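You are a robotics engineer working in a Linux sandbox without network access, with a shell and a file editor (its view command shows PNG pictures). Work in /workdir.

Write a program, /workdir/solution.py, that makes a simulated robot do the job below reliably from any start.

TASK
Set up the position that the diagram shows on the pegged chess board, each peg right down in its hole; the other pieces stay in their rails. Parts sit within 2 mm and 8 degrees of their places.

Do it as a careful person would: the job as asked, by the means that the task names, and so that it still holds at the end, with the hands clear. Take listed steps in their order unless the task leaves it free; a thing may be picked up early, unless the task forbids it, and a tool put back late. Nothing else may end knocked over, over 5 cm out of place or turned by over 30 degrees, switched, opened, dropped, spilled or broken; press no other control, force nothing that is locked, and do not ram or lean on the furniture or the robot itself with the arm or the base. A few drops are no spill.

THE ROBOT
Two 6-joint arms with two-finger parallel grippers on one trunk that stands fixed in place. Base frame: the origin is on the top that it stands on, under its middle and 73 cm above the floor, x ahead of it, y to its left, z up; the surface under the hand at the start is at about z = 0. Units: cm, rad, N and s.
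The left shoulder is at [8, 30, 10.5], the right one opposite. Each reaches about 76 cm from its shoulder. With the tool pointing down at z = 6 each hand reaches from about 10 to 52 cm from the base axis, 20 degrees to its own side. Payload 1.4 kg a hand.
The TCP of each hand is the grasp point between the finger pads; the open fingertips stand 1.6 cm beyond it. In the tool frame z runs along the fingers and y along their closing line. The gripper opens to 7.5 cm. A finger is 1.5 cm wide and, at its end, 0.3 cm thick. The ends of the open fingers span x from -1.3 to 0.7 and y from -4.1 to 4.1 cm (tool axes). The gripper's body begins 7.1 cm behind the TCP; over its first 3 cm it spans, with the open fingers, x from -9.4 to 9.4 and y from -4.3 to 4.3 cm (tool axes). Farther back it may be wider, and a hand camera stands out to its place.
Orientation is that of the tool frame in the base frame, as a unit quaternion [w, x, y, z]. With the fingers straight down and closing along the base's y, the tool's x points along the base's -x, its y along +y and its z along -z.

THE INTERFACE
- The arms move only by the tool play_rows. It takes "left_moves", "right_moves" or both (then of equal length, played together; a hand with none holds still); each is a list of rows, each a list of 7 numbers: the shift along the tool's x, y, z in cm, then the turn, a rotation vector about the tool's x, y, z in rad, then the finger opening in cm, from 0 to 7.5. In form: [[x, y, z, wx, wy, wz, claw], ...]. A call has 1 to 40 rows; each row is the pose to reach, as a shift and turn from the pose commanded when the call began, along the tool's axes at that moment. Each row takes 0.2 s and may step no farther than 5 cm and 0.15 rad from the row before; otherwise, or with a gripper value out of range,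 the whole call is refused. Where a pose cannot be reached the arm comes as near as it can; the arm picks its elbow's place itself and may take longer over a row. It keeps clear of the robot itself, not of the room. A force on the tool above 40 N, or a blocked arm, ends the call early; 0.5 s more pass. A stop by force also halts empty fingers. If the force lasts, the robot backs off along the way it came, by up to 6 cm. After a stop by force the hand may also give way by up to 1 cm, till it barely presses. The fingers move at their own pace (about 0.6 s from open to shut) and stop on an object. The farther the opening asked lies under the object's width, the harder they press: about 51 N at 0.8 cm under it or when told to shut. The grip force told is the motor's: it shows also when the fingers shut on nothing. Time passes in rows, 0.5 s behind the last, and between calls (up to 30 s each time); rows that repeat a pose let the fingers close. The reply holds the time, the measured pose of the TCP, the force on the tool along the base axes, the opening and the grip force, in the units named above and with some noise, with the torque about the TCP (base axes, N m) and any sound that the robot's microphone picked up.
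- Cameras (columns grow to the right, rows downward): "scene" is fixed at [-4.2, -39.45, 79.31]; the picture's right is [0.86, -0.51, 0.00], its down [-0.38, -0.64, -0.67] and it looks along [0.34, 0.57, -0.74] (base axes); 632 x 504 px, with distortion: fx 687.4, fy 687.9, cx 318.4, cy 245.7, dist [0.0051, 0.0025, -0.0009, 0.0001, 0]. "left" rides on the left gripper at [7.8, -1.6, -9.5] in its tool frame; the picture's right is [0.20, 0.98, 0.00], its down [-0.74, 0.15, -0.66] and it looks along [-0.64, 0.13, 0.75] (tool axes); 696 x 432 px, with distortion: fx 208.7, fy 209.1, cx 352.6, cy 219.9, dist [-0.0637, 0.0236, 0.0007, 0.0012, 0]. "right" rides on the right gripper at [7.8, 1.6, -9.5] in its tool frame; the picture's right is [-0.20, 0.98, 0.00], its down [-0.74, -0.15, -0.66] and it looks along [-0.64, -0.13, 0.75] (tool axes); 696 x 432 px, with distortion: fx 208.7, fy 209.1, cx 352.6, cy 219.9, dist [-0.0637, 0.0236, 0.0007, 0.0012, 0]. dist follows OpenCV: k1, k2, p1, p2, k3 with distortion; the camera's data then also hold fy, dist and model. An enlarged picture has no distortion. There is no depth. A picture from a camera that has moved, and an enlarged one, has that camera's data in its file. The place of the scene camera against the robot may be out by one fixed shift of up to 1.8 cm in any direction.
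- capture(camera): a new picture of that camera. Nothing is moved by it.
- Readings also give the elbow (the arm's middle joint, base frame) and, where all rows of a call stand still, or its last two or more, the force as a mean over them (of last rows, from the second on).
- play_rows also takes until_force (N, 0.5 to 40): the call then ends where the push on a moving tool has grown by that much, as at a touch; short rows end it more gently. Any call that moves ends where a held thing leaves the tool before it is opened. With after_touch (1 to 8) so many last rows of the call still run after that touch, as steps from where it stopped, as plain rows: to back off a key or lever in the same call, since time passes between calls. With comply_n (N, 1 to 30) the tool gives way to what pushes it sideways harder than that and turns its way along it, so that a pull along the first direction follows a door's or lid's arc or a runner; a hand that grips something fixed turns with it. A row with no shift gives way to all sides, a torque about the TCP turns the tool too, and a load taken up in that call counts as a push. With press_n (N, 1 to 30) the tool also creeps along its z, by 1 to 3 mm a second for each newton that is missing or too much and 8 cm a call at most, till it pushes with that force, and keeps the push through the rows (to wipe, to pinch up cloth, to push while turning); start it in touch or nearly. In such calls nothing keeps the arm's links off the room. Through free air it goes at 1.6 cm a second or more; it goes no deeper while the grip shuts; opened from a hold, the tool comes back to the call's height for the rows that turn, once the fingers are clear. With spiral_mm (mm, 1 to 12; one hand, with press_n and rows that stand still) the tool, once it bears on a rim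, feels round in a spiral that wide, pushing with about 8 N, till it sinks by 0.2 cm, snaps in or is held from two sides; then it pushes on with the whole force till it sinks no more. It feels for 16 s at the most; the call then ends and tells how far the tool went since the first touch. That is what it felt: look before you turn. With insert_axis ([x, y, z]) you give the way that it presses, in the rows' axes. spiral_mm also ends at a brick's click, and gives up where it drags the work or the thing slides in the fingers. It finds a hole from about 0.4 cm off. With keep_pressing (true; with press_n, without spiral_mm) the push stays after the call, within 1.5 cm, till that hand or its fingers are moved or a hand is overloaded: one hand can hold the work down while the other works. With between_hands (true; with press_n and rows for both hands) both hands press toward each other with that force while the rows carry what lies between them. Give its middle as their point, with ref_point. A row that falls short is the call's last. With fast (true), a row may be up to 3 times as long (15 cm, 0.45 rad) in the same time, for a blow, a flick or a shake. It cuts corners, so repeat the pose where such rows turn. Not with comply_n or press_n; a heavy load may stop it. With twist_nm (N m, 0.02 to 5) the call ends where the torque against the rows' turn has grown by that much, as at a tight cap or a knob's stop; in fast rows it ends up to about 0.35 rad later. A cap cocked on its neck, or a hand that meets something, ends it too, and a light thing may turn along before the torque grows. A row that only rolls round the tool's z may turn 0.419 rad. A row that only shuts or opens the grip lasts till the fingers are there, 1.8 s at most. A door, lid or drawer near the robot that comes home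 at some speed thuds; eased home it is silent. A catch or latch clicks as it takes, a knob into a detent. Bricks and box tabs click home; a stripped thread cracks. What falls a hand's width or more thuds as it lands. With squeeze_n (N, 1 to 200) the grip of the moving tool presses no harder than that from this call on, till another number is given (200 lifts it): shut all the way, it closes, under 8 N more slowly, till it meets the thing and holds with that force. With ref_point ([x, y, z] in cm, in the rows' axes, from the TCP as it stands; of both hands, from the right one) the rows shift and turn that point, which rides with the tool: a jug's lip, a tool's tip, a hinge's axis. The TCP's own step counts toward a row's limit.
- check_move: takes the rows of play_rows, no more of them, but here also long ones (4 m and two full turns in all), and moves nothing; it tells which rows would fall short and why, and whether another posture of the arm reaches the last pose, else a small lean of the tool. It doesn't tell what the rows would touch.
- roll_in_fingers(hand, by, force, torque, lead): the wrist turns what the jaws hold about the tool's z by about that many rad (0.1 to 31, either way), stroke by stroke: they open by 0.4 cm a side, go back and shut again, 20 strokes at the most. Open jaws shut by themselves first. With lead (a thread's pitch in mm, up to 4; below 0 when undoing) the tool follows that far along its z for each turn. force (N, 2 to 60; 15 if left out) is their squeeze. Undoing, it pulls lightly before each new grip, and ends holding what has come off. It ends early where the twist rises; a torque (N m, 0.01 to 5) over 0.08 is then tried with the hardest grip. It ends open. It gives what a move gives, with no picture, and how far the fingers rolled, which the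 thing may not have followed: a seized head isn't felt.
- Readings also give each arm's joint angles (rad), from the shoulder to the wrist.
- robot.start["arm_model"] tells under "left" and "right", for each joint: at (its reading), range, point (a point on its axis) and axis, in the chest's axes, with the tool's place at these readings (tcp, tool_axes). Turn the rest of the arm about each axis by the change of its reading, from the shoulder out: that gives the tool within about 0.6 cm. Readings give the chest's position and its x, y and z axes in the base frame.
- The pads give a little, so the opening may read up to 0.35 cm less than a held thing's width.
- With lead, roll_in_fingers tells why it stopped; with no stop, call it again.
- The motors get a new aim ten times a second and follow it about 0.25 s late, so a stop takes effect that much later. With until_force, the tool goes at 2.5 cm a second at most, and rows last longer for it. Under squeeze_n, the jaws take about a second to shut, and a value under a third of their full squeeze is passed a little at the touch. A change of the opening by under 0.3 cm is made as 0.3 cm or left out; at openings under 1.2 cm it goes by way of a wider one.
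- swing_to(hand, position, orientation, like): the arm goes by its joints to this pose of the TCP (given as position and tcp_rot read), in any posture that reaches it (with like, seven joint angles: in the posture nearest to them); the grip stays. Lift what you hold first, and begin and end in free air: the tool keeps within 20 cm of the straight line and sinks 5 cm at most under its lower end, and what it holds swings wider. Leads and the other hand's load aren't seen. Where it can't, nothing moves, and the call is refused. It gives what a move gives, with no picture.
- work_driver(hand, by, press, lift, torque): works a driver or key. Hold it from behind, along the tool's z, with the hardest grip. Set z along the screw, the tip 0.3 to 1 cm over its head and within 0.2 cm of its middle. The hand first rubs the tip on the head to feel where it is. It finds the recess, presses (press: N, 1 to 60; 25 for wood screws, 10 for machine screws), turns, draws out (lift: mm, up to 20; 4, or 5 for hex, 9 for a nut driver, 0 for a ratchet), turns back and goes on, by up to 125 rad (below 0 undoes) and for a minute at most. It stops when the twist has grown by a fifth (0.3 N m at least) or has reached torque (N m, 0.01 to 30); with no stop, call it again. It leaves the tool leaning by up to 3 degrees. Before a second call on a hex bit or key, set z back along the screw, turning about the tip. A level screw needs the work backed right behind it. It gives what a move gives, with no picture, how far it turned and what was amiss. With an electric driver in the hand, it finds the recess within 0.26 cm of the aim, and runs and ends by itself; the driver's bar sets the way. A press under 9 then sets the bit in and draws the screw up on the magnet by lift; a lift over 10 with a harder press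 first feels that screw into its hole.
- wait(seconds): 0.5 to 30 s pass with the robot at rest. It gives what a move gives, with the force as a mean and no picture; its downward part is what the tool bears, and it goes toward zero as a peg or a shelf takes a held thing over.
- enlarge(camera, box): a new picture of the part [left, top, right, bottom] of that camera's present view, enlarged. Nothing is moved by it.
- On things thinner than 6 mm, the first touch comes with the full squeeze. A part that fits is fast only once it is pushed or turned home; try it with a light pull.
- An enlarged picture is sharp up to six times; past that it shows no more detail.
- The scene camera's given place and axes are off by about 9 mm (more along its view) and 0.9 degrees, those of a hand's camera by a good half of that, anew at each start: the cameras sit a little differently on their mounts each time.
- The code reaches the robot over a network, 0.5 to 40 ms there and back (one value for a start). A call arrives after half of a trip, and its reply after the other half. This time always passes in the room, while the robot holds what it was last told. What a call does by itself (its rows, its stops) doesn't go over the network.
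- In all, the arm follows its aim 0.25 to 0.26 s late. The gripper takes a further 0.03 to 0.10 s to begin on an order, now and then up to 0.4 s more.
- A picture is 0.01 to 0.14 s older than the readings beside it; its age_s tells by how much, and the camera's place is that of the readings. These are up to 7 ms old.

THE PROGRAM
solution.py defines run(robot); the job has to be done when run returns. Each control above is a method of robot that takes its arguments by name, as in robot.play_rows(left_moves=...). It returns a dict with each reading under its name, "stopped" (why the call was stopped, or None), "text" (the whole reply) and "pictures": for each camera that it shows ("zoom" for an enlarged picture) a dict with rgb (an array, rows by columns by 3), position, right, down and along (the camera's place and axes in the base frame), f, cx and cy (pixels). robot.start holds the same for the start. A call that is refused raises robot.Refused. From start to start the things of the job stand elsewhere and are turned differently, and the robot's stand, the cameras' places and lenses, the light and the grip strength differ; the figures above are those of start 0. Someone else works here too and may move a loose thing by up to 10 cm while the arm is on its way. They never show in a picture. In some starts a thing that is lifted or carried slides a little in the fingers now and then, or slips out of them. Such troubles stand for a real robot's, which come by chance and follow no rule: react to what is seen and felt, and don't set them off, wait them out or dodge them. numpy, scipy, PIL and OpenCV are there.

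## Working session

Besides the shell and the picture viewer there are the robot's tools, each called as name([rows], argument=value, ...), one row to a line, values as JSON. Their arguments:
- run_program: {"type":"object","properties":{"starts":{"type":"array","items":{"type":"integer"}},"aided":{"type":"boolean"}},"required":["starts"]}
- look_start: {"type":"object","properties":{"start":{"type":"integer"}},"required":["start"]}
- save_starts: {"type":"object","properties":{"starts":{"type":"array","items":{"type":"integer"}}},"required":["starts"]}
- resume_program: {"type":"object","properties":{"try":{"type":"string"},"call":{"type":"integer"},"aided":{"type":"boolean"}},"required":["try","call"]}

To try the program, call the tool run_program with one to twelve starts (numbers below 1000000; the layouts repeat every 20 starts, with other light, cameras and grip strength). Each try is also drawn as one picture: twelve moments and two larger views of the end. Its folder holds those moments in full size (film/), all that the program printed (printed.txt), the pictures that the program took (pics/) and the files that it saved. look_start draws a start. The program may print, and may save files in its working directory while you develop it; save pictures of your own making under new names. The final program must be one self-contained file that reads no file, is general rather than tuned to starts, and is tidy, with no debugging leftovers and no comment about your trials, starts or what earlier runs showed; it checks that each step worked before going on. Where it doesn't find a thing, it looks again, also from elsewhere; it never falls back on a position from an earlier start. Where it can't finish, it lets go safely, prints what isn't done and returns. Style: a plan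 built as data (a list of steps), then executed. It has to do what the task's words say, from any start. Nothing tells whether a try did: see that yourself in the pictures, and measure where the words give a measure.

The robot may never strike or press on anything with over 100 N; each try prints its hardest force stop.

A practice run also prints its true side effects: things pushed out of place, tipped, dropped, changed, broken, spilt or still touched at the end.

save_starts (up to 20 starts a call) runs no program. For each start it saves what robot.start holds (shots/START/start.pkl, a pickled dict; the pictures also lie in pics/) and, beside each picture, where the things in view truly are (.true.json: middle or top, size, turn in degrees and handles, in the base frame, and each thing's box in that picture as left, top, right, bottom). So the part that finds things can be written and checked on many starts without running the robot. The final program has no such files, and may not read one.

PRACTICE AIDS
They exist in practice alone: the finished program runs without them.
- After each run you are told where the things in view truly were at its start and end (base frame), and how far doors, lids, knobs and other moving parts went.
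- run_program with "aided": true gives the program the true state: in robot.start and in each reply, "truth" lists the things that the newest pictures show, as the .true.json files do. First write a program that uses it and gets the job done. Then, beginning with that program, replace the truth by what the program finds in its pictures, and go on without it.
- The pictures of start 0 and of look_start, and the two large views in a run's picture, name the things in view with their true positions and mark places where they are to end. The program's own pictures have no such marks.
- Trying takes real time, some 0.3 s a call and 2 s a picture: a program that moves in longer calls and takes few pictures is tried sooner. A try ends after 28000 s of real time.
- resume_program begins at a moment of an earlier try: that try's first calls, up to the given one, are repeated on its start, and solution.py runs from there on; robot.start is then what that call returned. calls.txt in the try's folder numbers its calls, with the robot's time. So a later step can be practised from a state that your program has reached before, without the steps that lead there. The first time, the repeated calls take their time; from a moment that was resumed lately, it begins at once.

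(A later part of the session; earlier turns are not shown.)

```bash
cd /workdir/dev && cat p3_checker.py p4_arm.py
```

```text
# ---------------------------------------------------------------- checker patterns (board and diagram)

Checker = namedtuple("Checker", "pose points")


def crossings(flat, radius):
    """Strength and phase (twice the bearing of the light squares) of checker crossings in a flattened picture."""
    r = int(np.ceil(radius))
    x, y = np.mgrid[-r:r + 1, -r:r + 1].astype(np.float32)
    d, a = np.hypot(x, y), np.arctan2(y, x)
    w = np.clip(radius + .5 - d, 0, 1) * np.clip(d / (.4 * radius), 0, 1)
    unseen = cv2.dilate(np.isnan(flat).astype(np.uint8), (w > 0).astype(np.uint8)) > 0
    flat = np.nan_to_num(flat)

    def mean(image, k):
        return cv2.filter2D(image, -1, (w * k / w.sum()).astype(np.float32))

    second = mean(flat, np.cos(2 * a)) + 1j * mean(flat, np.sin(2 * a))
    first = np.hypot(mean(flat, np.cos(a)), mean(flat, np.sin(a)))
    level = mean(flat, 1)
    spread = np.sqrt(np.maximum(mean(flat * flat, 1) - level ** 2, 0))
    strength = (abs(second) - first) / (spread + .03 * level + 1) * np.pi / 2
    return np.where(unseen, -1, strength), second / (abs(second) + 1e-6)


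def fit_plane(pic, pose, points, pixels):
    fit = least_squares(lambda m: (pic.project(apply(nudged(pose, m), points)) - pixels).ravel(), np.zeros(6),
                        loss="soft_l1", f_scale=0.4, x_scale=[.05] * 3 + [1] * 3, max_nfev=40)
    return nudged(pose, fit.x), norm(fit.fun.reshape(-1, 2), axis=1)


def seen_crossings(pic, pose, pitch, reach, span=3, n=30):
    """The crossings that lie within `reach` squares of where the pose has them: {lattice index: place}."""
    xs = np.arange(-(span + 1) * n, (span + 1) * n + 1) * pitch / n
    flat = cv2.GaussianBlur(pic.sample(apply(pose, plane_grid(xs, xs)), pic.grey), (0, 0), .7)
    strength, phase = crossings(flat, .3 * n)
    flat, r, found = np.nan_to_num(flat), int(np.ceil(reach * n)), {}
    for i, j in product(range(-span, span + 1), repeat=2):
        top, left = (i + span + 1) * n - r, (j + span + 1) * n - r
        window = np.s_[top:top + 2 * r + 1, left:left + 2 * r + 1]
        score = np.where((-1) ** (i + j) * phase[window].imag > .7, strength[window], -1)
        a, b = np.unravel_index(score.argmax(), score.shape)
        if score[a, b] > .5:
            spot = np.array([[[b + left, a + top]]], np.float32)
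            cv2.cornerSubPix(flat, spot, (n // 6, n // 6), (-1, -1), (3, 20, .01))
            if norm(spot[0, 0] - (b + left, a + top)) < 2:
                found[i, j] = np.array([*(spot[0, 0, ::-1] / n - span - 1) * pitch, 0])
    return found


def refine_checker(pic, pose, pitch, reaches=(.3, .1, .06)):
    """Pull a close guess of a checker's pose in the camera's frame onto its inner crossings."""
    for reach in reaches:
        found = seen_crossings(pic, pose, pitch, reach)
        if len(found) < 7:
            return None
        points = np.array([(i * pitch, j * pitch, 0) for i, j in found])
        pixels = pic.project(apply(pose, list(found.values())))
        pose, miss = fit_plane(pic, pose, points, pixels)
        good = miss < max(.5, 3 * np.median(miss))
        if good.sum() < 7 or np.linalg.svd(points[good] - points[good].mean(0))[1][1] < pitch:
            return None
        pose, miss = fit_plane(pic, pose, points[good], pixels[good])
    return Checker(pose, points[good]) if np.median(miss) < .8 else None


def plain_nodes(pic, pose, pitch, covers, span=3):
    """Which crossings of a lattice are in the picture, large enough to be seen and not hidden."""
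    nodes = plane_grid(*[np.arange(-span, span + 1.0)] * 2) * pitch
    pixels, ahead, aside = (pic.project(apply(pose, nodes + d)) for d in ((0, 0, 0), (pitch, 0, 0), (0, pitch, 0)))
    width = np.linalg.svd(np.stack([ahead - pixels, aside - pixels], -1), compute_uv=False)[..., 1]
    return in_sight(pic, pixels, covers, 10) & (width > 7)


def lattice_scores(pic, pose, pitch, covers):
    """How well the eight by eight squares fit when they are slid by whole squares: {slide: score}."""
    found = seen_crossings(pic, pose, pitch, .12, span=9, n=18)
    votes = np.where(plain_nodes(pic, pose, pitch, covers, span=9), -.35, 0)
    for i, j in found:
        votes[i + 9, j + 9] = 1
    return {(i, j): votes[i + 6:i + 13, j + 6:j + 13].sum()
            for i, j in product(range(-6, 7), repeat=2) if (i + j) % 2 == 0}


def grow_lattice(spots, phases, seed, n):
    """The crossings that form one lattice with the seed: {lattice index: number of the spot}."""
    bearing = (np.angle(phases[seed]) / 2 + np.pi / 2) % (np.pi / 2) - np.pi / 4
    offsets = spots - spots[seed]
    distance, like = norm(offsets, axis=1), (phases * phases[seed].conj()).real
    first = (0, 0) if (phases[seed] * np.exp(-2j * bearing)).imag > 0 else (1, 0)
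    nodes = {first: seed}
    for k, step in enumerate(np.eye(2, dtype=int)):
        along = offsets @ [np.cos(bearing + k * np.pi / 2), np.sin(bearing + k * np.pi / 2)]
        near = np.flatnonzero((abs(along) > .93 * distance) & (abs(distance / n - 1.1) < .5) & (like < -.6))
        if not len(near):
            return nodes
        best = near[distance[near].argmin()]
        nodes[tuple(first + step * int(np.sign(along[best])))] = best
    for _ in range(12):
        index, places = np.array(list(nodes), float), spots[list(nodes.values())]
        for node in {(i + a, j + b) for i, j in nodes for a, b in product((-1, 0, 1), repeat=2)} - set(nodes):
            w = 1 / (.3 + ((index - node) ** 2).sum(1, keepdims=True))
            guess = np.linalg.lstsq(w * np.column_stack([np.ones(len(w)), index - node]), w * places, rcond=None)[0][0]
            miss = norm(spots - guess, axis=1)
            k = miss.argmin()
            if miss[k] < .2 * n and like[k] * (-1) ** ((sum(node) + sum(first)) % 2) > .5 and k not in nodes.values():
                nodes[node] = k
        if len(nodes) == len(index):
            break
    return nodes


def lattices(pic, rough, pitch, tilt):
    """Poses of the lattices that lie near a rough plane and are turned by under 45 degrees in it."""
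    n = 16
    xs = np.arange(-15 * n, 15 * n) * pitch / n
    strength, phase = crossings(pic.sample(apply(rough, plane_grid(xs, xs)), pic.grey), .3 * n)
    spots = np.argwhere((strength > .45) & (strength == maximum_filter(strength, n // 2)))
    spots = spots[np.argsort(-strength[tuple(spots.T)])][:400]
    taken = set()
    for seed in range(min(len(spots), 80)):
        nodes = {} if seed in taken else grow_lattice(spots, phase[tuple(spots.T)], seed, n)
        if len(nodes) < 8:
            continue
        taken |= set(nodes.values())
        index = np.array(list(nodes), float)
        index -= 2 * np.round(index.mean(0) / 2)
        places = xs[spots[list(nodes.values())]]
        shape = np.linalg.lstsq(np.column_stack([index, np.ones(len(index))]), places, rcond=None)[0]
        pose = rough @ frame(turn(UP * yaw_of(shape.T)), [*shape[2], 0])
        flat = ((0, 0), (0, 1))
        pose, _ = fit_plane(pic, pose, np.pad(index * pitch, flat), pic.project(apply(rough, np.pad(places, flat))))
        if pose[:3, 2] @ rough[:3, 2] > np.cos(np.radians(tilt)):
            yield pose


def find_checker(pic, rough, pitch, covers=(), tilt=12, trust=0):
    """Find a checker near a rough pose in the camera's frame; `trust` favours the place that this pose gives it."""
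    close = refine_checker(pic, rough, pitch) if trust else None
    best = 9, None
    for pose in [*lattices(pic, rough, pitch, tilt), *([close.pose] if close else [])]:
        ranked = []
        for slide, score in lattice_scores(pic, pose, pitch, covers).items():
            slid = pose @ frame(None, [slide[0] * pitch, slide[1] * pitch, 0])
            away = norm(inv(slid)[:2, 3] - inv(rough)[:2, 3]) / pitch
            ranked.append((score + trust * np.exp(-away ** 4 * 2), slid))
        ranked.sort(key=lambda entry: -entry[0])
        if ranked[0][0] > max(ranked[1][0] + 2, best[0]):
            best = ranked[0]
    return None if best[1] is None else refine_checker(pic, best[1], pitch)


# ---------------------------------------------------------------- the diagram

# How far each printed figure reaches to the left and right of its square's middle, row by row from the top.
GLYPH_SIZE = 48
GLYPHS = {
    "pawn": [[3, 4, 4, 7, 8, 8, 7, 9, 12, 14, 15, 16, 16]] * 2,
    "rook": [[15, 15, 12, 11, 10, 10, 10, 10, 10, 11, 12, 14, 15]] * 2,
    "knight": [[0, 10, 11, 11, 12, 13, 14, 14, 14, 13, 10, 10, 10], [0, 2, 3, 5, 8, 10, 12, 13, 13, 14, 14, 15, 15]],
    "bishop": [[3, 5, 4, 7, 8, 9, 7, 6, 6, 6, 8, 10, 12]] * 2,
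    "queen": [[5, 11, 18, 18, 16, 15, 14, 13, 12, 12, 12, 12, 12]] * 2,
    "king": [[2, 4, 4, 14, 17, 18, 18, 18, 16, 13, 12, 12, 12]] * 2,
}


def read_glyph(patch):
    """(colour, kind) for the upright picture of a square, () if it is empty and None if it is unclear."""
    inner = patch[3:-6, 3:-3]
    half = inner.shape[1] // 2
    shade = (inner + 10) / (np.median(inner[:, [0, 1, -2, -1]], (0, 1)) + 10)
    marks = abs(shade - 1).mean(-1) > .13
    if marks.mean() < .04:
        return ()
    rows = marks.reshape(-1, 3, 2 * half).sum(1) >= 2
    reach = (half - np.array([rows.argmax(1), rows[:, ::-1].argmax(1)])) * rows.any(1)
    (miss, kind), (next_miss, _) = sorted((abs(reach - glyph).mean(), kind) for kind, glyph in GLYPHS.items())[:2]
    columns = np.arange(-half, half)
    body = np.repeat((columns >= -reach[0, :, None]) & (columns < reach[1, :, None]), 3, 0)
    if miss > 2.5 or miss > .7 * next_miss:
        return None
    log("    glyph", kind, "%.1f %.1f %.2f" % (miss, next_miss, np.percentile(shade.mean(-1)[body], 70)))  #D
    return "white" if np.percentile(shade.mean(-1)[body], 70) > .87 else "black", kind


def read_squares(pic, diagram, covers):
    """What the squares that a picture shows clearly hold: {square: (colour, kind) or ()}."""
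    xs = (.5 - (np.arange(GLYPH_SIZE) + .5) / GLYPH_SIZE) * DIAGRAM_PITCH
    found = {}
    for name, middle in SQUARES.items():
        points = apply(diagram, plane_grid(xs, xs) + middle * DIAGRAM_PITCH / PITCH)
        if in_sight(pic, pic.project(points[::8, ::8]), covers, 8).all():
            found[name] = read_glyph(np.nan_to_num(pic.sample(points, pic.rgb)))
    return {name: content for name, content in found.items() if content is not None}


# ---------------------------------------------------------------- the arms

JOINT_FRICTION = np.array([.009, .012, .017, .016, .013, .015])  # how far a joint trails its aim, rad
JOINT_STIFFNESS = np.array([80, 80, 80, 10, 10, 10])  # N m per rad


class Kinematics:
    def __init__(self, start, side):
        model = start["arm_model"][side]
        self.used = [i for i, axis in enumerate(model["axis"]) if norm(axis) > .5]
        self.at, self.range, self.points, axes = (np.array(model[k])[self.used] for k in ("at", "range", "point", "axis"))
        self.axes = axes / norm(axes, axis=1, keepdims=True)
        self.chest = frame(np.array(start["chest axes"]).T, start["chest position"])
        self.tool = frame(Rotation.from_matrix(np.array(model["tool_axes"]).T).as_matrix(), model["tcp"])
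        self.foot = apply(self.chest, self.points[0])
        upper, fore = np.diff(self.points[1:4], axis=0)
        self.range[2, 0] = self.at[2] - np.arccos(upper @ fore / norm(upper) / norm(fore)) + .1

    def forward(self, q):
        """The tool's pose, and its shift and turn for each joint."""
        pose, lines = self.chest, []
        for point, axis, angle in zip(self.points, self.axes, q - self.at):
            lines.append((apply(pose, point), pose[:3, :3] @ axis))
            rot = turn(axis * angle)
            pose = pose @ frame(rot, point - rot @ point)
        pose = pose @ self.tool
        at, along = np.array(lines).transpose(1, 0, 2)
        return pose, np.vstack([np.cross(along, pose[:3, 3] - at).T, along.T])

    def bearing(self, point):
        return np.arctan2(point[1] - self.foot[1], point[0] - self.foot[0])

    def solve(self, goal, q=None, spare=0.0):
        """Joint angles for a tool pose that keep `spare` rad from the joints' ends, or None."""
        if q is None:
            q = np.r_[self.bearing(goal[:3, 3]) * self.axes[0, 2], self.at[1:]]
        weight = np.array([1, 1, 1, 20, 20, 20])
        for _ in range(25):
            pose, jac = self.forward(q)
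            miss = weight * np.r_[goal[:3, 3] - pose[:3, 3], turn_of(goal @ inv(pose))]
            if norm(miss) < .005:
                return q
            jac = jac * weight[:, None]
            step = np.linalg.solve(jac.T @ jac + .5 * np.eye(6), jac.T @ miss)
            q = np.clip(q + step / max(1, abs(step).max() / .5), self.range[:, 0] + spare, self.range[:, 1] - spare)
        return None


class Arm:
    """Moves one arm by its own readings, making up for the friction in its joints."""

    def __init__(self, robot, side):
        self.robot, self.side, self.kin = robot, side, Kinematics(robot.start, side)
        self.friction = np.array([JOINT_FRICTION, JOINT_FRICTION])  # backward and forward
        self.note(robot.start)
        self.aim, self.opening = self.pose, 7.5

    def note(self, reply):
        w, x, y, z = reply[f"{self.side}_tcp_rot"]
        self.pose = frame(Rotation.from_quat([x, y, z, w]).as_matrix(), reply[f"{self.side}_position"])
        self.width = reply[f"{self.side}_grip_width"]
        rough = np.array(reply[f"{self.side}_joint angles"])[self.kin.used]
        fine = self.kin.solve(self.pose, rough, -.05)
        self.q = rough if fine is None else fine
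        dev_note(self, reply)  #D

    def finish(self, reply, aim):
        self.aim = aim
        self.note(reply)
        if reply["stopped"] or "out of reach" in reply["text"]:
            self.aim = self.pose
            raise Trouble(f"the {self.side} arm stopped short ({reply['stopped'] or 'out of reach'})")

    def send(self, aims, rest=1):
        """Command these poses one after the other, and rest for some rows at the last."""
        path = [self.aim]
        for aim in aims:
            path += between(path[-1], aim, 4.5, .14)
        path = path[1:] + path[-1:] * rest
        for k in range(0, len(path), 40):
            steps = [inv(self.aim) @ aim for aim in path[k:k + 40]]
            rows = [[*step[:3, 3].tolist(), *turn_of(step).tolist(), self.opening] for step in steps]
            self.finish(self.robot.play_rows(**{f"{self.side}_moves": rows}), path[k:k + 40][-1])

    def pin_aim(self):
        """Rows count from the commanded pose, which no reading tells; a swing to it makes it known."""
        x, y, z, w = Rotation.from_matrix(self.aim[:3, :3]).as_quat().tolist()
        reply = self.robot.swing_to(hand=self.side, position=self.aim[:3, 3].tolist(), orientation=[w, x, y, z])
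        self.finish(reply, self.aim)

    def grip(self, opening):
        self.opening = opening
        self.send([self.aim], 2)

    def lead(self):
        """How far the joints' aims are ahead of them."""
        aims = self.kin.solve(self.aim, self.q, -.05)
        return np.zeros(6) if aims is None else aims - self.q

    def follow(self, path, rest=2):
        q, lead, aims = self.q, np.clip(self.lead(), -self.friction[0], self.friction[1]), []
        for pose in path:
            last, q = q, self.kin.solve(pose, q, .035)
            if q is None:
                raise Trouble(f"the {self.side} arm can't reach")
            needed = np.where(q > last, self.friction[1], -self.friction[0])
            lead = lead + (needed - lead) * np.minimum(abs(q - last) / .004, 1)
            aims.append(self.kin.forward(q + lead)[0])
        self.send(aims, rest)

    def settle(self, goal, point, slack):
        """Bring a point of the tool to where the goal has it, moving only the joints that are worth stirring."""
        slack = np.r_[slack, slack, 1.5 * slack, .015, .015, .03]
        trace = []  #D
        for _ in range(8):
            jac = self.kin.forward(self.q)[1]
            jac = np.vstack([jac[:3] + np.cross(jac[3:].T, self.pose[:3, :3] @ point).T, jac[3:]]) / slack[:, None]
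            miss = np.r_[apply(goal, point) - apply(self.pose, point), turn_of(goal @ inv(self.pose))] / slack
            trace.append(round(float(norm(miss)), 1))  #D
            choices = [np.linalg.pinv(jac * use) @ miss * use for use in product((0, 1), repeat=6)]
            step = min(choices, key=lambda s: norm(miss - jac @ s) ** 2 + norm(jac * (s != 0) * .002) ** 2)
            if norm(miss) < 1.3 or not step.any():
                break
            way, sign, before = ((step > 0).astype(int), np.arange(6)), np.sign(step), self.q
            idle = np.clip(self.lead(), -.6 * self.friction[0], .6 * self.friction[1])
            aims = before + np.where(step != 0, step + sign * self.friction[way], idle)
            self.send([self.kin.forward(aims)[0]])
            moved = (self.q - before) * sign > .0012
            felt = np.where(moved, (self.friction[way] + (aims - self.q) * sign) / 2, self.friction[way] + .002)
            self.friction[way] = np.where(step != 0, np.clip(felt, .002, .032), self.friction[way])
        log("      settle", trace)  #D

    def bear_down(self, goal, force):
        """Aim for a pose and add what the soft joints need to push straight down there with this force (N)."""
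        q = self.kin.solve(goal, self.q)
        if q is None:
            raise Trouble(f"the {self.side} arm can't reach")
        give = self.kin.forward(q)[1][2] * -force / 100 / JOINT_STIFFNESS
        lead = np.clip(self.lead(), -self.friction[0], self.friction[1])
        self.send(between(self.aim, self.kin.forward(q + lead + give)[0], .5, .03), 2)

    def relax(self):
        """Take the aim back to where the arm is, so that it presses on nothing."""
        self.send(between(self.aim, self.kin.forward(self.q + np.diff(self.friction, axis=0)[0] / 2)[0], 1, .05))
```

```bash
cd /workdir/dev && cat p5_hand.py p6_plan.py
```

```text
# ---------------------------------------------------------------- hands that steer by their cameras

@dataclass(eq=False)
class Piece:
    colour: str
    kind: str
    pose: np.ndarray
    hole: str = None

    def __str__(self):
        return f"the {self.colour} {self.kind}"


def standing(hole, yaw=0.0):
    return frame(turn(UP * yaw), HOLES[hole])


def fingertips_at(point, heading, lean):
    rot = tool_rot(heading, lean)
    return frame(rot, point - rot @ FINGERTIP)


class Hand(Arm):
    """An arm whose places are those of its true fingers in the board's frame."""

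    def __init__(self, robot, side):
        super().__init__(robot, side)
        self.sign = SIDES[side]
        self.lens = Picture(robot.start["pictures"][side])
        self.mount = inv(self.lens.pose) @ self.kin.chest @ self.kin.tool  # the read tool in the camera's frame
        self.fingers = self.mount  # the true one
        self.piece = self.held = None  # what it holds, and its pose in the tool's frame
        self.assume(frame(None, (35, 0, BOARD_TOP)))

    def assume(self, board):
        self.board, self.twist, self.fixes = board, board[:3, :3], []

    @property
    def place(self):
        return frame(self.twist.T @ self.pose[:3, :3], apply(inv(self.board), self.pose[:3, 3]))

    @property
    def view(self):
        """The board in the camera's frame."""
        return self.fingers @ inv(self.place)

    def reading_at(self, place):
        return frame(self.twist @ place[:3, :3], apply(self.board, place[:3, 3]))

    def locate(self, place):
        """Tie the present readings to a seen place. Their errors in place and in turn are kept apart."""
        twist = self.pose[:3, :3] @ place[:3, :3].T
        moved = norm(place[:3, 3] - self.place[:3, 3]) > 3.5 or abs(yaw_of(twist @ self.twist.T)) > .12
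        log("    look", self.side, "tip", apply(place, FINGERTIP), "jump", place[:3, 3] - self.place[:3, 3], np.degrees(turn_of(twist @ self.twist.T)), "F", self.force, "w", self.width)  #D
        self.fixes = ([] if moved else self.fixes[-30:]) + [(complex(*place[:2, 3]), complex(*self.pose[:2, 3]))]
        seen, read = (np.array(self.fixes) - np.mean(self.fixes, 0)).T
        level = turn(UP * np.angle(np.vdot(seen, read) + 100 * np.exp(1j * yaw_of(twist))))
        self.board, self.twist = frame(level, self.pose[:3, 3] - level @ place[:3, 3]), twist
        return moved

    def reaches(self, place, reserve=1.5):
        """Whether the arm gets there with some cm in hand, outward and upward."""
        goal = self.reading_at(place)
        bearing = self.kin.bearing(goal[:3, 3])
        beyond = frame(None, reserve * np.array([np.cos(bearing), np.sin(bearing), .5])) @ goal
        q = self.kin.solve(beyond, None, .08)
        return q is not None and self.kin.solve(goal, q, .08) is not None

    def move(self, *places, step=2.5):
        path = [self.place]
        for place in places:
            path += between(path[-1], place, step)
        self.follow([self.reading_at(place) for place in path[1:]])

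    def adjust(self, place, point, slack):
        self.settle(self.reading_at(place), point, slack)

    def covers(self, pic, opening=None):
        """What the gripper hides in a picture."""
        opening = opening or self.width
        return hulls_of(pic, finger_parts(opening, FINGER[:3]) + finger_parts(opening, FINGER[2:]) + [PALM], self.fingers)

    def body(self, opening, kind=None, held=None):
        """Points on the gripper and on what it holds, in the tool's frame."""
        points = gripper_points(opening, inv(self.fingers)[:3, 3])
        return points if kind is None else np.vstack([points, apply(held, np.vstack(piece_parts(kind, True))[::5])])

    def vantages(self, points, headings, distances, elevation, leans):
        """The places in reach from which the camera has all these points in plain sight."""
        for heading, distance, lean in product(headings, distances, leans):
            rot = tool_rot(heading, lean)
            eye = points.mean(0) - distance * tool_rot(heading, 90 - elevation)[:, 2]
            place = frame(rot, eye - rot @ inv(self.fingers)[:3, 3])
            pixels = self.lens.project(apply(self.fingers @ inv(place), points))
            if in_sight(self.lens, pixels, self.covers(self.lens), 14).all() and self.reaches(place):
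                yield place

    def picture(self, data):
        pic = Picture(data)
        self.pose = pic.pose @ self.mount
        dev_pic(self, data)  #D
        return pic

    def capture(self):
        return self.picture(self.robot.capture(camera=self.side)["pictures"][self.side])

    def close_up(self, points, margin):
        """An enlarged picture of points in the camera's frame, with a margin in cm."""
        pixels, size = self.lens.project(points), self.lens.size
        spare = margin * self.lens.f / max(points[:, 2].min(), 5)
        low, high = pixels.min(0) - spare, pixels.max(0) + spare
        span = size * np.clip(((high - low) / size).max(), 1 / 5, 1)
        corner = np.clip((low + high - span) / 2, 0, size - span)
        reply = self.robot.enlarge(camera=self.side, box=np.r_[corner, corner + span].astype(int).tolist())
        return self.picture(reply["pictures"]["zoom"])

    def see_board(self, trust):
        """The hand's place as a new picture shows it, or None."""
        pic = self.capture()
        found = find_checker(pic, self.view, PITCH, self.covers(pic), trust=trust)
        log("    crossings", found and len(found.points))  #D
        return None if found is None else inv(found.pose) @ self.fingers

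    def find_fingers(self):
        """Measure where the open fingers are in the camera's frame; tells whether they were seen well."""
        tips = finger_parts(self.width, FINGER[:3])
        pic = self.close_up(apply(self.fingers, np.vstack(tips)), 1.0)
        covers = hulls_of(pic, finger_parts(self.width, FINGER[2:]), self.fingers)
        ray = apply(self.fingers, FINGERTIP) / norm(apply(self.fingers, FINGERTIP))
        guesses = [frame(None, ray * depth) @ self.fingers for depth in np.arange(-.8, .9, .2)]
        guess, _ = search_outline(pic, tips, guesses, True, .9, covers)
        covers = hulls_of(pic, finger_parts(self.width, FINGER[2:]), guess)
        fingers, share = fit_outline(pic, tips, guess, True, [.01] * 3 + [.6] * 3, covers, self.fingers)
        log("  fingers", self.side, (inv(self.fingers) @ fingers)[:3, 3], np.degrees(turn_of(inv(self.fingers) @ fingers)), "share %.2f %.2f" % (share, _))  #D
        dev_fit(pic, tips, fingers, covers, f"fingers {share:.2f}")  #D
        if share > .4:
            place = self.place @ inv(self.fingers) @ fingers
            self.fingers, self.fixes = fingers, []
            self.locate(place)
        return share > .4


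# ---------------------------------------------------------------- planning

Step = namedtuple("Step", "action side details", defaults=((),))
Move = namedtuple("Move", "cost side piece held pick_yaw hole yaw")

OPENING = 3.4
LEANS = (22, 28, 35)


def grip_of(kind, lean, yaw=0.0):
    """A piece's pose in the tool's frame; yaw is how far it faces away from the hand's heading."""
    return inv(fingertips_at(UP * GRIP_HEIGHT[kind], 0, lean)) @ frame(turn(UP * yaw))


def apart(yaw, other):
    return abs((yaw - other + np.pi) % (2 * np.pi) - np.pi)


class Obstacles:
    """The pieces and the card, to keep clear of."""

    def __init__(self, poses, card):
        balls = [np.column_stack([apply(pose, piece_balls(piece.kind)[:, :3]), piece_balls(piece.kind)[:, 3]])
                 for piece, pose in poses.items() if pose is not None]
        self.balls, self.card = np.vstack(balls + [[(0, 0, -99, 0)]]), card

    def gap(self, points):
        gap = (cdist(points, self.balls[:, :3]) - self.balls[:, 3]).min()
        return gap if self.card is None else min(gap, apply(inv(self.card), points)[:, 2].min())


def stance_cost(hand, pose, held, obstacles):
    """How awkward it is to hold a piece at this pose, for reach, room and sight; infinite if it can't be done."""
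    place, body = pose @ inv(held), hand.body(OPENING)
    gap = min(obstacles.gap(apply(raised(place, height), body)) for height in (0, 1, 2, 3))
    if gap < .25 or not hand.reaches(raised(place, 3.5)) or not hand.reaches(place, 0):
        return np.inf
    view = hand.fingers @ inv(place)
    sight = obstacles.gap(np.linspace(inv(view)[:3, 3], pose[:3, 3], 15))
    crossings_seen = plain_nodes(hand.lens, view, PITCH, hand.covers(hand.lens, OPENING)).sum()
    stretched = not hand.reaches(raised(place, 7))
    return 4 * np.exp(-gap / .5) + 2 * np.exp(-max(sight, 0) / .7) + 4 * np.exp(-crossings_seen / 9) + .7 * stretched


def best_move(hand, piece, pose, hole, obstacles):
    """The least awkward way for this hand to bring a piece from a pose to a hole, or None.

    A piece keeps its turn about the upright if it can; a knight is taken by its flat sides."""
    knight, yaws = piece.kind == "knight", np.radians(np.arange(-120, 121, 15))
    if hand.piece is piece:
        grips = [(hand.held, {yaw_of(pose): 0})]
    else:
        grips = [grip_of(piece.kind, lean, back) for lean in LEANS for back in ((0, np.pi) if knight else (0,))]
        pick_yaws = [yaw_of(pose)] if knight else yaws
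        grips = [(held, {yaw: stance_cost(hand, frame(turn(UP * yaw), pose[:3, 3]), held, obstacles) for yaw in pick_yaws})
                 for held in grips]
    moves = []
    for held, picks in grips:
        picks = {yaw: cost for yaw, cost in picks.items() if cost < np.inf}
        for yaw in (yaw_of(pose) + np.radians(np.arange(-180, 180, 15)) if knight else yaws) if picks else ():
            cost = stance_cost(hand, standing(hole, yaw), held, obstacles)
            moves += [Move(cost + pick_cost + apart(yaw, pick_yaw) * (12 if knight else 1), hand.side, piece, held,
                           pick_yaw, hole, yaw) for pick_yaw, pick_cost in picks.items() if cost < np.inf]
    return min(moves, key=lambda move: move.cost, default=None)


def route(hand, goal, body, obstacles, floor):
    """The two corners of a way to a place: straight up, across as low as is safe, and straight down."""
    start = hand.place
    for top in np.arange(min(start[2, 3], goal[2, 3]), max(start[2, 3], goal[2, 3]) + 14, .5):
        corners = [raised(end, max(top - end[2, 3], 0)) for end in (start, goal)]
        across = corners[:1] + between(*corners, 1.5)
        if not all(hand.reaches(corner, 0) for corner in corners[1:]):
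            break
        if all(apply(place, body)[:, 2].min() > floor and obstacles.gap(apply(place, body)) > 1.7 for place in across):
            return corners
    return None
```

```bash
cd /workdir/dev && cat p7_job.py p8_run.py dev_head.py build.py
```

```text
# ---------------------------------------------------------------- the job

# Places of the left hand (base frame) with heading and lean; the right hand's are their mirror images.
REST = ((33, 40, 20), 20, 25)
LOOKOUTS = [((30, 17, 19), -40, 20), ((30, 27, 19), -20, 20), ((28, 6, 19), -55, 22), ((23, 20, 19), -30, 20),
            ((38, 12, 19), -35, 28)]
CARD = frame(turn([0, -np.radians(60), 0]), (25, 0, 11))  # about where the diagram leans behind the board

PREPARATION = [Step("rise", "left"), Step("rise", "right"), Step("rest", "right"),
               Step("survey", "left"), Step("check_fingers", "left"), Step("read_diagram", "left"),
               Step("name_pieces", "left"), Step("rest", "left"),
               Step("survey", "right"), Step("check_fingers", "right"), Step("name_pieces", "right")]


class Job:
    def __init__(self, robot):
        self.hands = {side: Hand(robot, side) for side in SIDES}
        self.pieces, self.wanted, self.card = [], {}, None

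    # ---- plans

    def other(self, hand):
        return self.hands["right" if hand.side == "left" else "left"]

    def obstacles(self, without=None):
        return Obstacles({piece: piece.pose for piece in self.pieces if piece is not without}, self.card)

    def duties(self):
        """Pairs of a square and the piece that has yet to go there; None where there is no such piece."""
        free = [piece for piece in self.pieces if self.wanted.get(piece.hole) != (piece.colour, piece.kind)]
        free.sort(key=lambda piece: piece.hole is not None)
        for square, name in self.wanted.items():
            if not any(piece.hole == square and (piece.colour, piece.kind) == name for piece in self.pieces):
                piece = next((piece for piece in free if (piece.colour, piece.kind) == name), None)
                free = [other for other in free if other is not piece]
                yield square, piece

    def moves_for(self, piece, square, poses):
        """One move, or two by way of a free square where no hand reaches both ends."""
        obstacles, pose = Obstacles({p: poses[p] for p in poses if p is not piece}, self.card), poses[piece]
        holder = [hand for hand in self.hands.values() if hand.piece is piece]
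        hands = holder or sorted(self.hands.values(), key=lambda hand: -hand.sign * pose[1, 3])
        for hand in hands:
            if move := best_move(hand, piece, pose, square, obstacles):
                return [move]
        free = [name for name in SQUARES if name not in self.wanted and obstacles.gap(SQUARES[name][None]) > 2.5]
        middle = (pose[:3, 3] + SQUARES[square]) / 2 - (4, 0, 0)
        for relay in sorted(free, key=lambda name: norm(SQUARES[name] - middle))[:16:3]:
            first = best_move(hands[0], piece, pose, relay, obstacles)
            second = first and best_move(self.other(hands[0]), piece, standing(relay, first.yaw), square, obstacles)
            if second:
                return [first, second]
        return []

    def plan(self, active):
        """The steps that are left. Each hand fills its far squares first, so that its view stays free."""
        def order(duty):
            square, piece = duty
            side = "left" if piece.pose[1, 3] > 0 else "right"
            return piece.hole is not None, side != active, SIDES[side] * SQUARES[square][1] - .4 * SQUARES[square][0]

        steps, poses = [], {piece: piece.pose for piece in self.pieces}
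        for square, piece in sorted((d for d in self.duties() if d[1] and d[1].pose is not None), key=order):
            for move in self.moves_for(piece, square, poses):
                log("plan", piece, move.side, move.hole, "cost %.1f lean %.0f" % (move.cost, np.degrees(np.arccos(-move.held[2, 2]))), np.degrees([move.pick_yaw, move.yaw]))  #D
                if move.side != active:
                    steps += [Step("rest", active), Step("survey", move.side)]
                actions = ["pick", "carry", "insert", "release"][self.hands[move.side].piece is piece:]
                steps += [Step(action, move.side, (move,)) for action in actions]
                active, poses[piece] = move.side, standing(move.hole, move.yaw)
        return steps

    # ---- getting about

    def look(self, hand, needed=True):
        place = hand.see_board(trust=4)
        if place is None and needed:
            raise Trouble(f"the {hand.side} camera lost the board")
        if place is not None and hand.locate(place):
            raise Trouble("the board is not where it was")

    def go_over(self, hand, goal, without=None):
        """Travel to a safe height over a place."""
        piece = hand.piece
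        body = hand.body(hand.width, piece and piece.kind, hand.held)
        for floor in (3.5, 2) if piece else (7.5, 4):
            if corners := route(hand, goal, body, self.obstacles(piece), floor):
                start = hand.place
                hand.move(*[raised(start, h) for h in (.5, 1, 1.6) if h < corners[0][2, 3] - start[2, 3]], *corners)
                return corners[1]
        raise Trouble(f"the {hand.side} hand finds no free way")

    def go_to_post(self, hand, post):
        (x, y, z), heading, lean = post
        goal = frame(tool_rot(heading * hand.sign, lean), (x, y * hand.sign, z))
        self.go_over(hand, frame(hand.twist.T @ goal[:3, :3], apply(inv(hand.board), goal[:3, 3])))

    def rise(self, hand):
        hand.send(between(hand.pose, frame(tool_rot(0, 20), hand.pose[:3, 3] + (-2, 0, 6)), 2.5))
        hand.pin_aim()

    def rest(self, hand):
        self.go_to_post(hand, REST)

    # ---- finding out

    def survey(self, hand):
        for post in LOOKOUTS:
            self.go_to_post(hand, post)
            if (place := hand.see_board(trust=0)) is not None:
                hand.locate(place)
                if not self.other(hand).fixes or norm(hand.board[:3, 3] - self.other(hand).board[:3, 3]) > 5:
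                    self.other(hand).assume(hand.board)
                return
        raise Trouble("the board is nowhere to be seen")

    def check_fingers(self, hand):
        for heading, lean in ((35, 25), (15, 30), (55, 22), (30, 15)):
            place = fingertips_at(np.array([0, 3 * hand.sign, 11]), -heading * hand.sign, lean)
            if hand.reaches(place):
                self.go_over(hand, place)
                if hand.find_fingers():
                    return self.look(hand)
        raise Trouble(f"the {hand.side} fingers can't be made out")

    def read_diagram(self, hand):
        corners, squares = box_points((-4, 4), (-4, 4), (0,)) * DIAGRAM_PITCH, {}
        for heading, distance in product((-10, -25, 5), (44, 52)):
            card = CARD if self.card is None else self.card
            for place in islice(hand.vantages(apply(card, corners), [heading], [distance], 22, (48, 42, 54)), 1):
                self.go_over(hand, place)
                pic = hand.capture()
                if found := find_checker(pic, hand.view @ card, DIAGRAM_PITCH, hand.covers(pic), tilt=35):
                    self.card = inv(hand.view) @ found.pose
                    for half in (-2, 2):
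                        part = corners * (.5, 1, 1) + (half * DIAGRAM_PITCH, 0, 0)
                        pic = hand.close_up(apply(hand.view @ self.card, part), 1.2)
                        if found := refine_checker(pic, hand.view @ self.card, DIAGRAM_PITCH):
                            squares |= read_squares(pic, found.pose, hand.covers(pic))
            if len(squares) == len(SQUARES):
                self.wanted = {square: name for square, name in squares.items() if name}
                print("The diagram shows:", ", ".join(f"{c} {k} {square}" for square, (c, k) in self.wanted.items()))
                return
        raise Trouble("the diagram can't be read")

    def name_pieces(self, hand):
        """Tell the pieces in this hand's rail by their outlines, from further sides while any is in doubt."""
        seats = RAILS[hand.side]
        points = np.array([[seat, seat + 6 * UP] for seat in seats.values()])
        guesses = [(kind, 0) for kind in PROFILES] + [("knight", k * np.pi / 2) for k in (1, 2, 3)]
        scores, shades = {hole: [] for hole in seats}, {hole: [] for hole in seats}
        for headings, elevation in (((80, 65, 50), 40), ((65, 50, 80), 30), ((50, 65, 80), 52)):
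            headings = -hand.sign * np.array(headings)
            for place in islice(hand.vantages(points.reshape(-1, 3), headings, (19, 23), elevation, (33, 26, 40, 20)), 1):
                self.go_over(hand, place)
                self.look(hand)
                for part in (np.s_[:3], np.s_[3:]):
                    pic = hand.close_up(apply(hand.view, points[part].reshape(-1, 3)), 1.5)
                    for hole in list(seats)[part]:
                        shades[hole].append(shade_at(pic, hand.view, HOLES[hole]))
                        dark = shades[hole][-1] < DARK
                        scores[hole].append([likeness(pic, kind, hand.view @ standing(hole, yaw), dark) for kind, yaw in guesses])
            ranks = np.sort([np.mean(score, 0) for score in scores.values() if score] or [[0, 0]])
            log("  rail", np.array([np.mean(score, 0) for score in scores.values() if score]), np.array(list(shades.values())).T)  #D
            if (ranks[:, -1] - ranks[:, -2] > .1).all():
                break
        if not all(scores.values()):
            raise Trouble(f"the {hand.side} rail can't be seen")
        for hole, score in scores.items():
            kind, yaw = guesses[np.mean(score, 0).argmax()]
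            if np.mean(score, 0).max() > .45:
                self.pieces.append(Piece("black" if np.mean(shades[hole]) < DARK else "white", kind, standing(hole, yaw), hole))
        log("  pieces", [str(p) for p in self.pieces])  #D

    def measure(self, hand, piece, guesses, reach, sigma, peg=False):
        """A piece's pose as a close-up shows it, or None. The first guess is the likeliest."""
        parts, dark = piece_parts(piece.kind, peg), piece.colour == "black"
        pic = hand.close_up(apply(hand.view @ guesses[0], np.vstack(parts)), reach + .3)
        covers = hand.covers(pic)
        for other in self.pieces:
            if other is not piece and other.pose is not None:
                middle = apply(hand.view @ other.pose, 2 * UP)
                if 3 < middle[2] and norm(middle) < norm(apply(hand.view @ guesses[0], 2 * UP)):
                    covers += hulls_of(pic, [np.vstack(piece_parts(other.kind))], hand.view @ other.pose)
        guess, support = search_outline(pic, parts, [hand.view @ pose for pose in guesses], dark, reach, covers)
        pose, share = fit_outline(pic, parts, guess, dark, sigma, covers)
        change = inv(guesses[0]) @ inv(hand.view) @ pose  #D
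        log("    measure", piece, "support %.2f share %.2f" % (support, share), "at", (inv(hand.view) @ pose)[:3, 3], "change", change[:3, 3], np.degrees(turn_of(change)))  #D
        dev_fit(pic, parts, pose, covers, f"{piece.kind} {support:.2f} {share:.2f}")  #D
        return inv(hand.view) @ pose if support + share > 1.1 else None

    def measure_held(self, hand, wide=False, peg=True):
        """Measure how the piece lies in the fingers: it may have slid or pivoted."""
        if hand.width < .5:
            raise Trouble(f"{hand.piece} is out of the fingers")
        grip = frame(None, UP * (GRIP_HEIGHT[hand.piece.kind] + .9))
        ray = apply(inv(hand.fingers @ hand.held), (0, 0, 0))
        for pivots, depths, reach in [([0], [0], .4), (range(-40, 41, 8), (-.6, 0, .6), 1.5)][wide:]:
            helds = [hand.held] + [hand.held @ frame(None, depth * ray / norm(ray)) @ grip @ frame(turn([0, np.radians(pivot), 0])) @ inv(grip)
                                   for pivot in pivots for depth in depths if pivot or depth]
            pose = self.measure(hand, hand.piece, [hand.place @ held for held in helds], reach, [.03, .08, .02, .2, .2, .2], peg)
            if pose is not None:
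                hand.held = inv(hand.place) @ pose
                return pose
        raise Trouble(f"{hand.piece} can't be made out in the fingers")

    # ---- moving a piece

    def pick(self, hand, move):
        piece, seat = move.piece, standing(move.piece.hole, move.pick_yaw)
        place = seat @ inv(move.held)
        if hand.opening != OPENING:
            hand.grip(OPENING)
        self.go_over(hand, place)
        self.look(hand)
        if self.measure(hand, piece, [seat], .5, [.01] * 3 + [.2] * 3) is None:
            raise Trouble(f"{piece} is not in its hole")
        entry = raised(place, piece_balls(piece.kind)[-1, 2] + .9 - GRIP_HEIGHT[piece.kind])
        hand.move(entry)
        hand.adjust(entry, FINGERTIP, .2)
        hand.move(place, step=1)
        for _ in range(3):
            hand.adjust(place, FINGERTIP, .1)
            self.look(hand, needed=False)
            miss = norm(apply(hand.place, FINGERTIP) - apply(place, FINGERTIP))
            if miss < .2:
                break
        if miss > .5:
            raise Trouble(f"the fingers don't get down to {piece}")
        hand.grip(0)
        if not .6 < hand.width < 2.3:
            raise Trouble(f"the fingers missed {piece}")
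        hand.piece, hand.held, piece.hole = piece, inv(hand.place) @ seat, None
        self.look(hand, needed=False)  #D
        hand.held = inv(hand.place) @ seat  #D
        self.measure_held(hand, peg=False)  #D

    def carry(self, hand, move):
        self.go_over(hand, raised(standing(move.hole, move.yaw), 2) @ inv(hand.held))
        self.look(hand)
        self.measure_held(hand, wide=True)

    def align(self, hand, seat):
        """Bring the peg's tip just over the hole."""
        hand.move(raised(seat, 1.9) @ inv(hand.held), step=1.5)
        hover = raised(seat, 1.15)
        for slack in (0, .12, .12, .16, .2, .2):
            self.look(hand)
            miss = apply(self.measure_held(hand), PEG_TIP) - apply(hover, PEG_TIP)
            log("    peg miss", miss)  #D
            if norm(miss[:2]) < slack and abs(miss[2]) < .2:
                return
            hand.adjust(hover @ inv(hand.held), apply(hand.held, PEG_TIP), .06)

    def press_in(self, hand, seat, least=4):
        """Lower the peg and press it home with a growing force; tells whether it went in."""
        goal = seat @ inv(hand.held)
        hand.move(goal, step=.25)
        log("    lowered", (hand.place @ hand.held)[:3, 3] - seat[:3, 3], hand.force)  #D
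        for force in (2, 4, 7, 11, 16):
            hand.bear_down(hand.reading_at(goal), force)
            height = (inv(seat) @ hand.place @ hand.held)[2, 3]
            log("    pressed", force, (hand.place @ hand.held)[:3, 3] - seat[:3, 3], np.degrees(turn_of(inv(goal) @ hand.place)), hand.force)  #D
            if force >= least and not .1 < height < .6:
                break
        hand.relax()
        self.look(hand)
        pose = inv(seat) @ self.measure_held(hand, peg=False)
        return pose[2, 3] < .35 and norm(pose[:2, 3]) < .35 and pose[2, 2] > .99

    def insert(self, hand, move):
        seat = standing(move.hole, move.yaw)
        for _ in range(4):
            self.align(hand, seat)
            if self.press_in(hand, seat):
                return
            hand.move(raised(hand.place, 1.3), step=.5)
        raise Trouble(f"the peg of {move.piece} doesn't go into {move.hole}")

    def release(self, hand, move):
        piece, seat = move.piece, standing(move.hole, move.yaw)
        for force in (7, 11, None):
            hand.grip(OPENING)
            hand.piece, piece.hole, piece.pose = None, move.hole, seat
            self.look(hand)
            pose = self.measure(hand, piece, [seat], .6, [.03, .03, .05, .04, .04, .3])
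            height = np.inf if pose is None else self.height_of(hand, pose, seat)
            log("  released", piece, "height %.2f" % height)  #D
            if height < .1:
                return
            if pose is None or not force:
                raise Trouble(f"{piece} is not right down in {move.hole}")
            hand.grip(0)
            hand.piece, hand.held = piece, inv(hand.place) @ raised(seat, height)
            self.press_in(hand, seat, force)

    @staticmethod
    def height_of(hand, pose, seat):
        """How high a piece stands in its hole: where the camera's ray to its foot passes the hole's axis."""
        eye = inv(hand.view)[:3, 3]
        ray = pose[:3, 3] - eye
        return eye[2] + ray[2] * ((seat[:2, 3] - eye[:2]) @ ray[:2]) / (ray[:2] @ ray[:2]) - seat[2, 3]

    # ---- running

    def execute(self, steps):
        for step in steps:
            log("STEP", step.action, step.side, *[f"{m.piece} {m.hole}" for m in step.details])  #D
            self.active = step.side
            getattr(self, step.action)(self.hands[step.side], *step.details)

    def recover(self, hand):
        if hand.piece and hand.width < .5:
            hand.piece.pose, hand.piece = None, None
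        hand.relax()
        if not hand.piece:
            hand.grip(max(OPENING, hand.width))
        for height in (9, 7, 5):
            place = raised(hand.place, max(height - apply(hand.place, FINGERTIP)[2], 0))
            if hand.reaches(place, 0):
                hand.move(place, step=1)
                break
        hand.pin_aim()
        self.survey(hand)


def run(robot):
    job = Job(robot)
    try:
        job.execute(PREPARATION)
        for _ in range(6):
            try:
                job.execute(job.plan(job.active))
                break
            except Trouble as trouble:
                print("Trouble:", trouble)
                log("TROUBLE", trouble)  #D
                job.recover(job.hands[job.active])
        job.execute([Step("rest", job.active)])
    except Exception:  #D
        traceback.print_exc()  #D
    for square, piece in job.duties():
        print("Not done:", *job.wanted[square], "on", square)
    dev_end()  #D
import pickle, time, traceback
np.set_printoptions(precision=2, suppress=True, linewidth=170)
LOG = open('log.txt', 'w'); REC = []; JOINTS = []; FITS = []; NOW = [0, 0]
def log(*a): print('%5.0f' % NOW[0], *a, file=LOG, flush=True)
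def dev_note(arm, r):
    arm.force = np.array(r[arm.side + '_force']); NOW[0] = r['time_s']
    if hasattr(arm, 'aim'):
        JOINTS.append((arm.side, r['time_s'], arm.q, arm.aim, arm.force, np.array(r[arm.side + '_moment']), arm.width))
    extra = [l for l in r['text'].split('\n') if not l.startswith(('left_', 'right_', 'chest', 'time_s', 'truth')) and 'stops so far' not in l and 'joints allow' not in l and l.strip()]
    if extra or r['stopped']: log('   !!', r['stopped'], extra)
def dev_pic(hand, d):
    d = dict(d); d['rgb'] = cv2.imencode('.jpg', np.asarray(d['rgb']), [1, 97])[1]
    REC.append(dict(side=hand.side, t=NOW[0], pic=d, view=hand.view, fingers=hand.fingers, width=hand.width, held=hand.held, piece=hand.piece and (hand.piece.colour, hand.piece.kind)))
def dev_fit(pic, parts, pose, covers, tag):
    im = pic.rgb[..., ::-1].astype(np.uint8).copy()
    p, n = outline(pic, parts, pose, covers, spacing=6)
    for u in pic.project(apply(pose, p)):
        cv2.circle(im, (int(u[0] * 8), int(u[1] * 8)), 9, (255, 0, 255), -1, cv2.LINE_AA, 3)
    cv2.putText(im, '%d t%.0f %s' % (len(FITS), NOW[0], tag), (4, 24), 0, .8, (0, 255, 0), 2)
    FITS.append(cv2.resize(im, None, fx=.5, fy=.5, interpolation=cv2.INTER_AREA))
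def dev_end():
    pickle.dump(dict(rec=REC, joints=JOINTS), open('rec.pkl', 'wb'))
    for k in range(0, len(FITS), 30):
        ims = FITS[k:k + 30]; H = max(i.shape[0] for i in ims); W = max(i.shape[1] for i in ims)
        M = np.zeros((-(-len(ims) // 5) * H, 5 * W, 3), np.uint8)
        for j, i in enumerate(ims): M[j // 5 * H:j // 5 * H + i.shape[0], j % 5 * W:j % 5 * W + i.shape[1]] = i
        cv2.imwrite('fits%d.jpg' % (k // 30), M)
import glob,sys,re
"""build.py dev|final [extra files replacing the job]"""
mode=sys.argv[1]; parts=sorted(glob.glob('/workdir/dev/p[0-9]_*.py'))
if len(sys.argv)>2: parts=[p for p in parts if not p.endswith('_run.py')]+sys.argv[2:]
src=[open(p).read() for p in parts]
if mode=='dev': src.insert(1,'\n\n'+open('/workdir/dev/dev_head.py').read())
s=''.join(src)
if mode=='final': s=''.join(l for l in s.splitlines(True) if not l.rstrip().endswith('#D'))
compile(s,'s','exec'); open('/workdir/solution.py','w').write(s); print(len(s.splitlines()),'lines')
```

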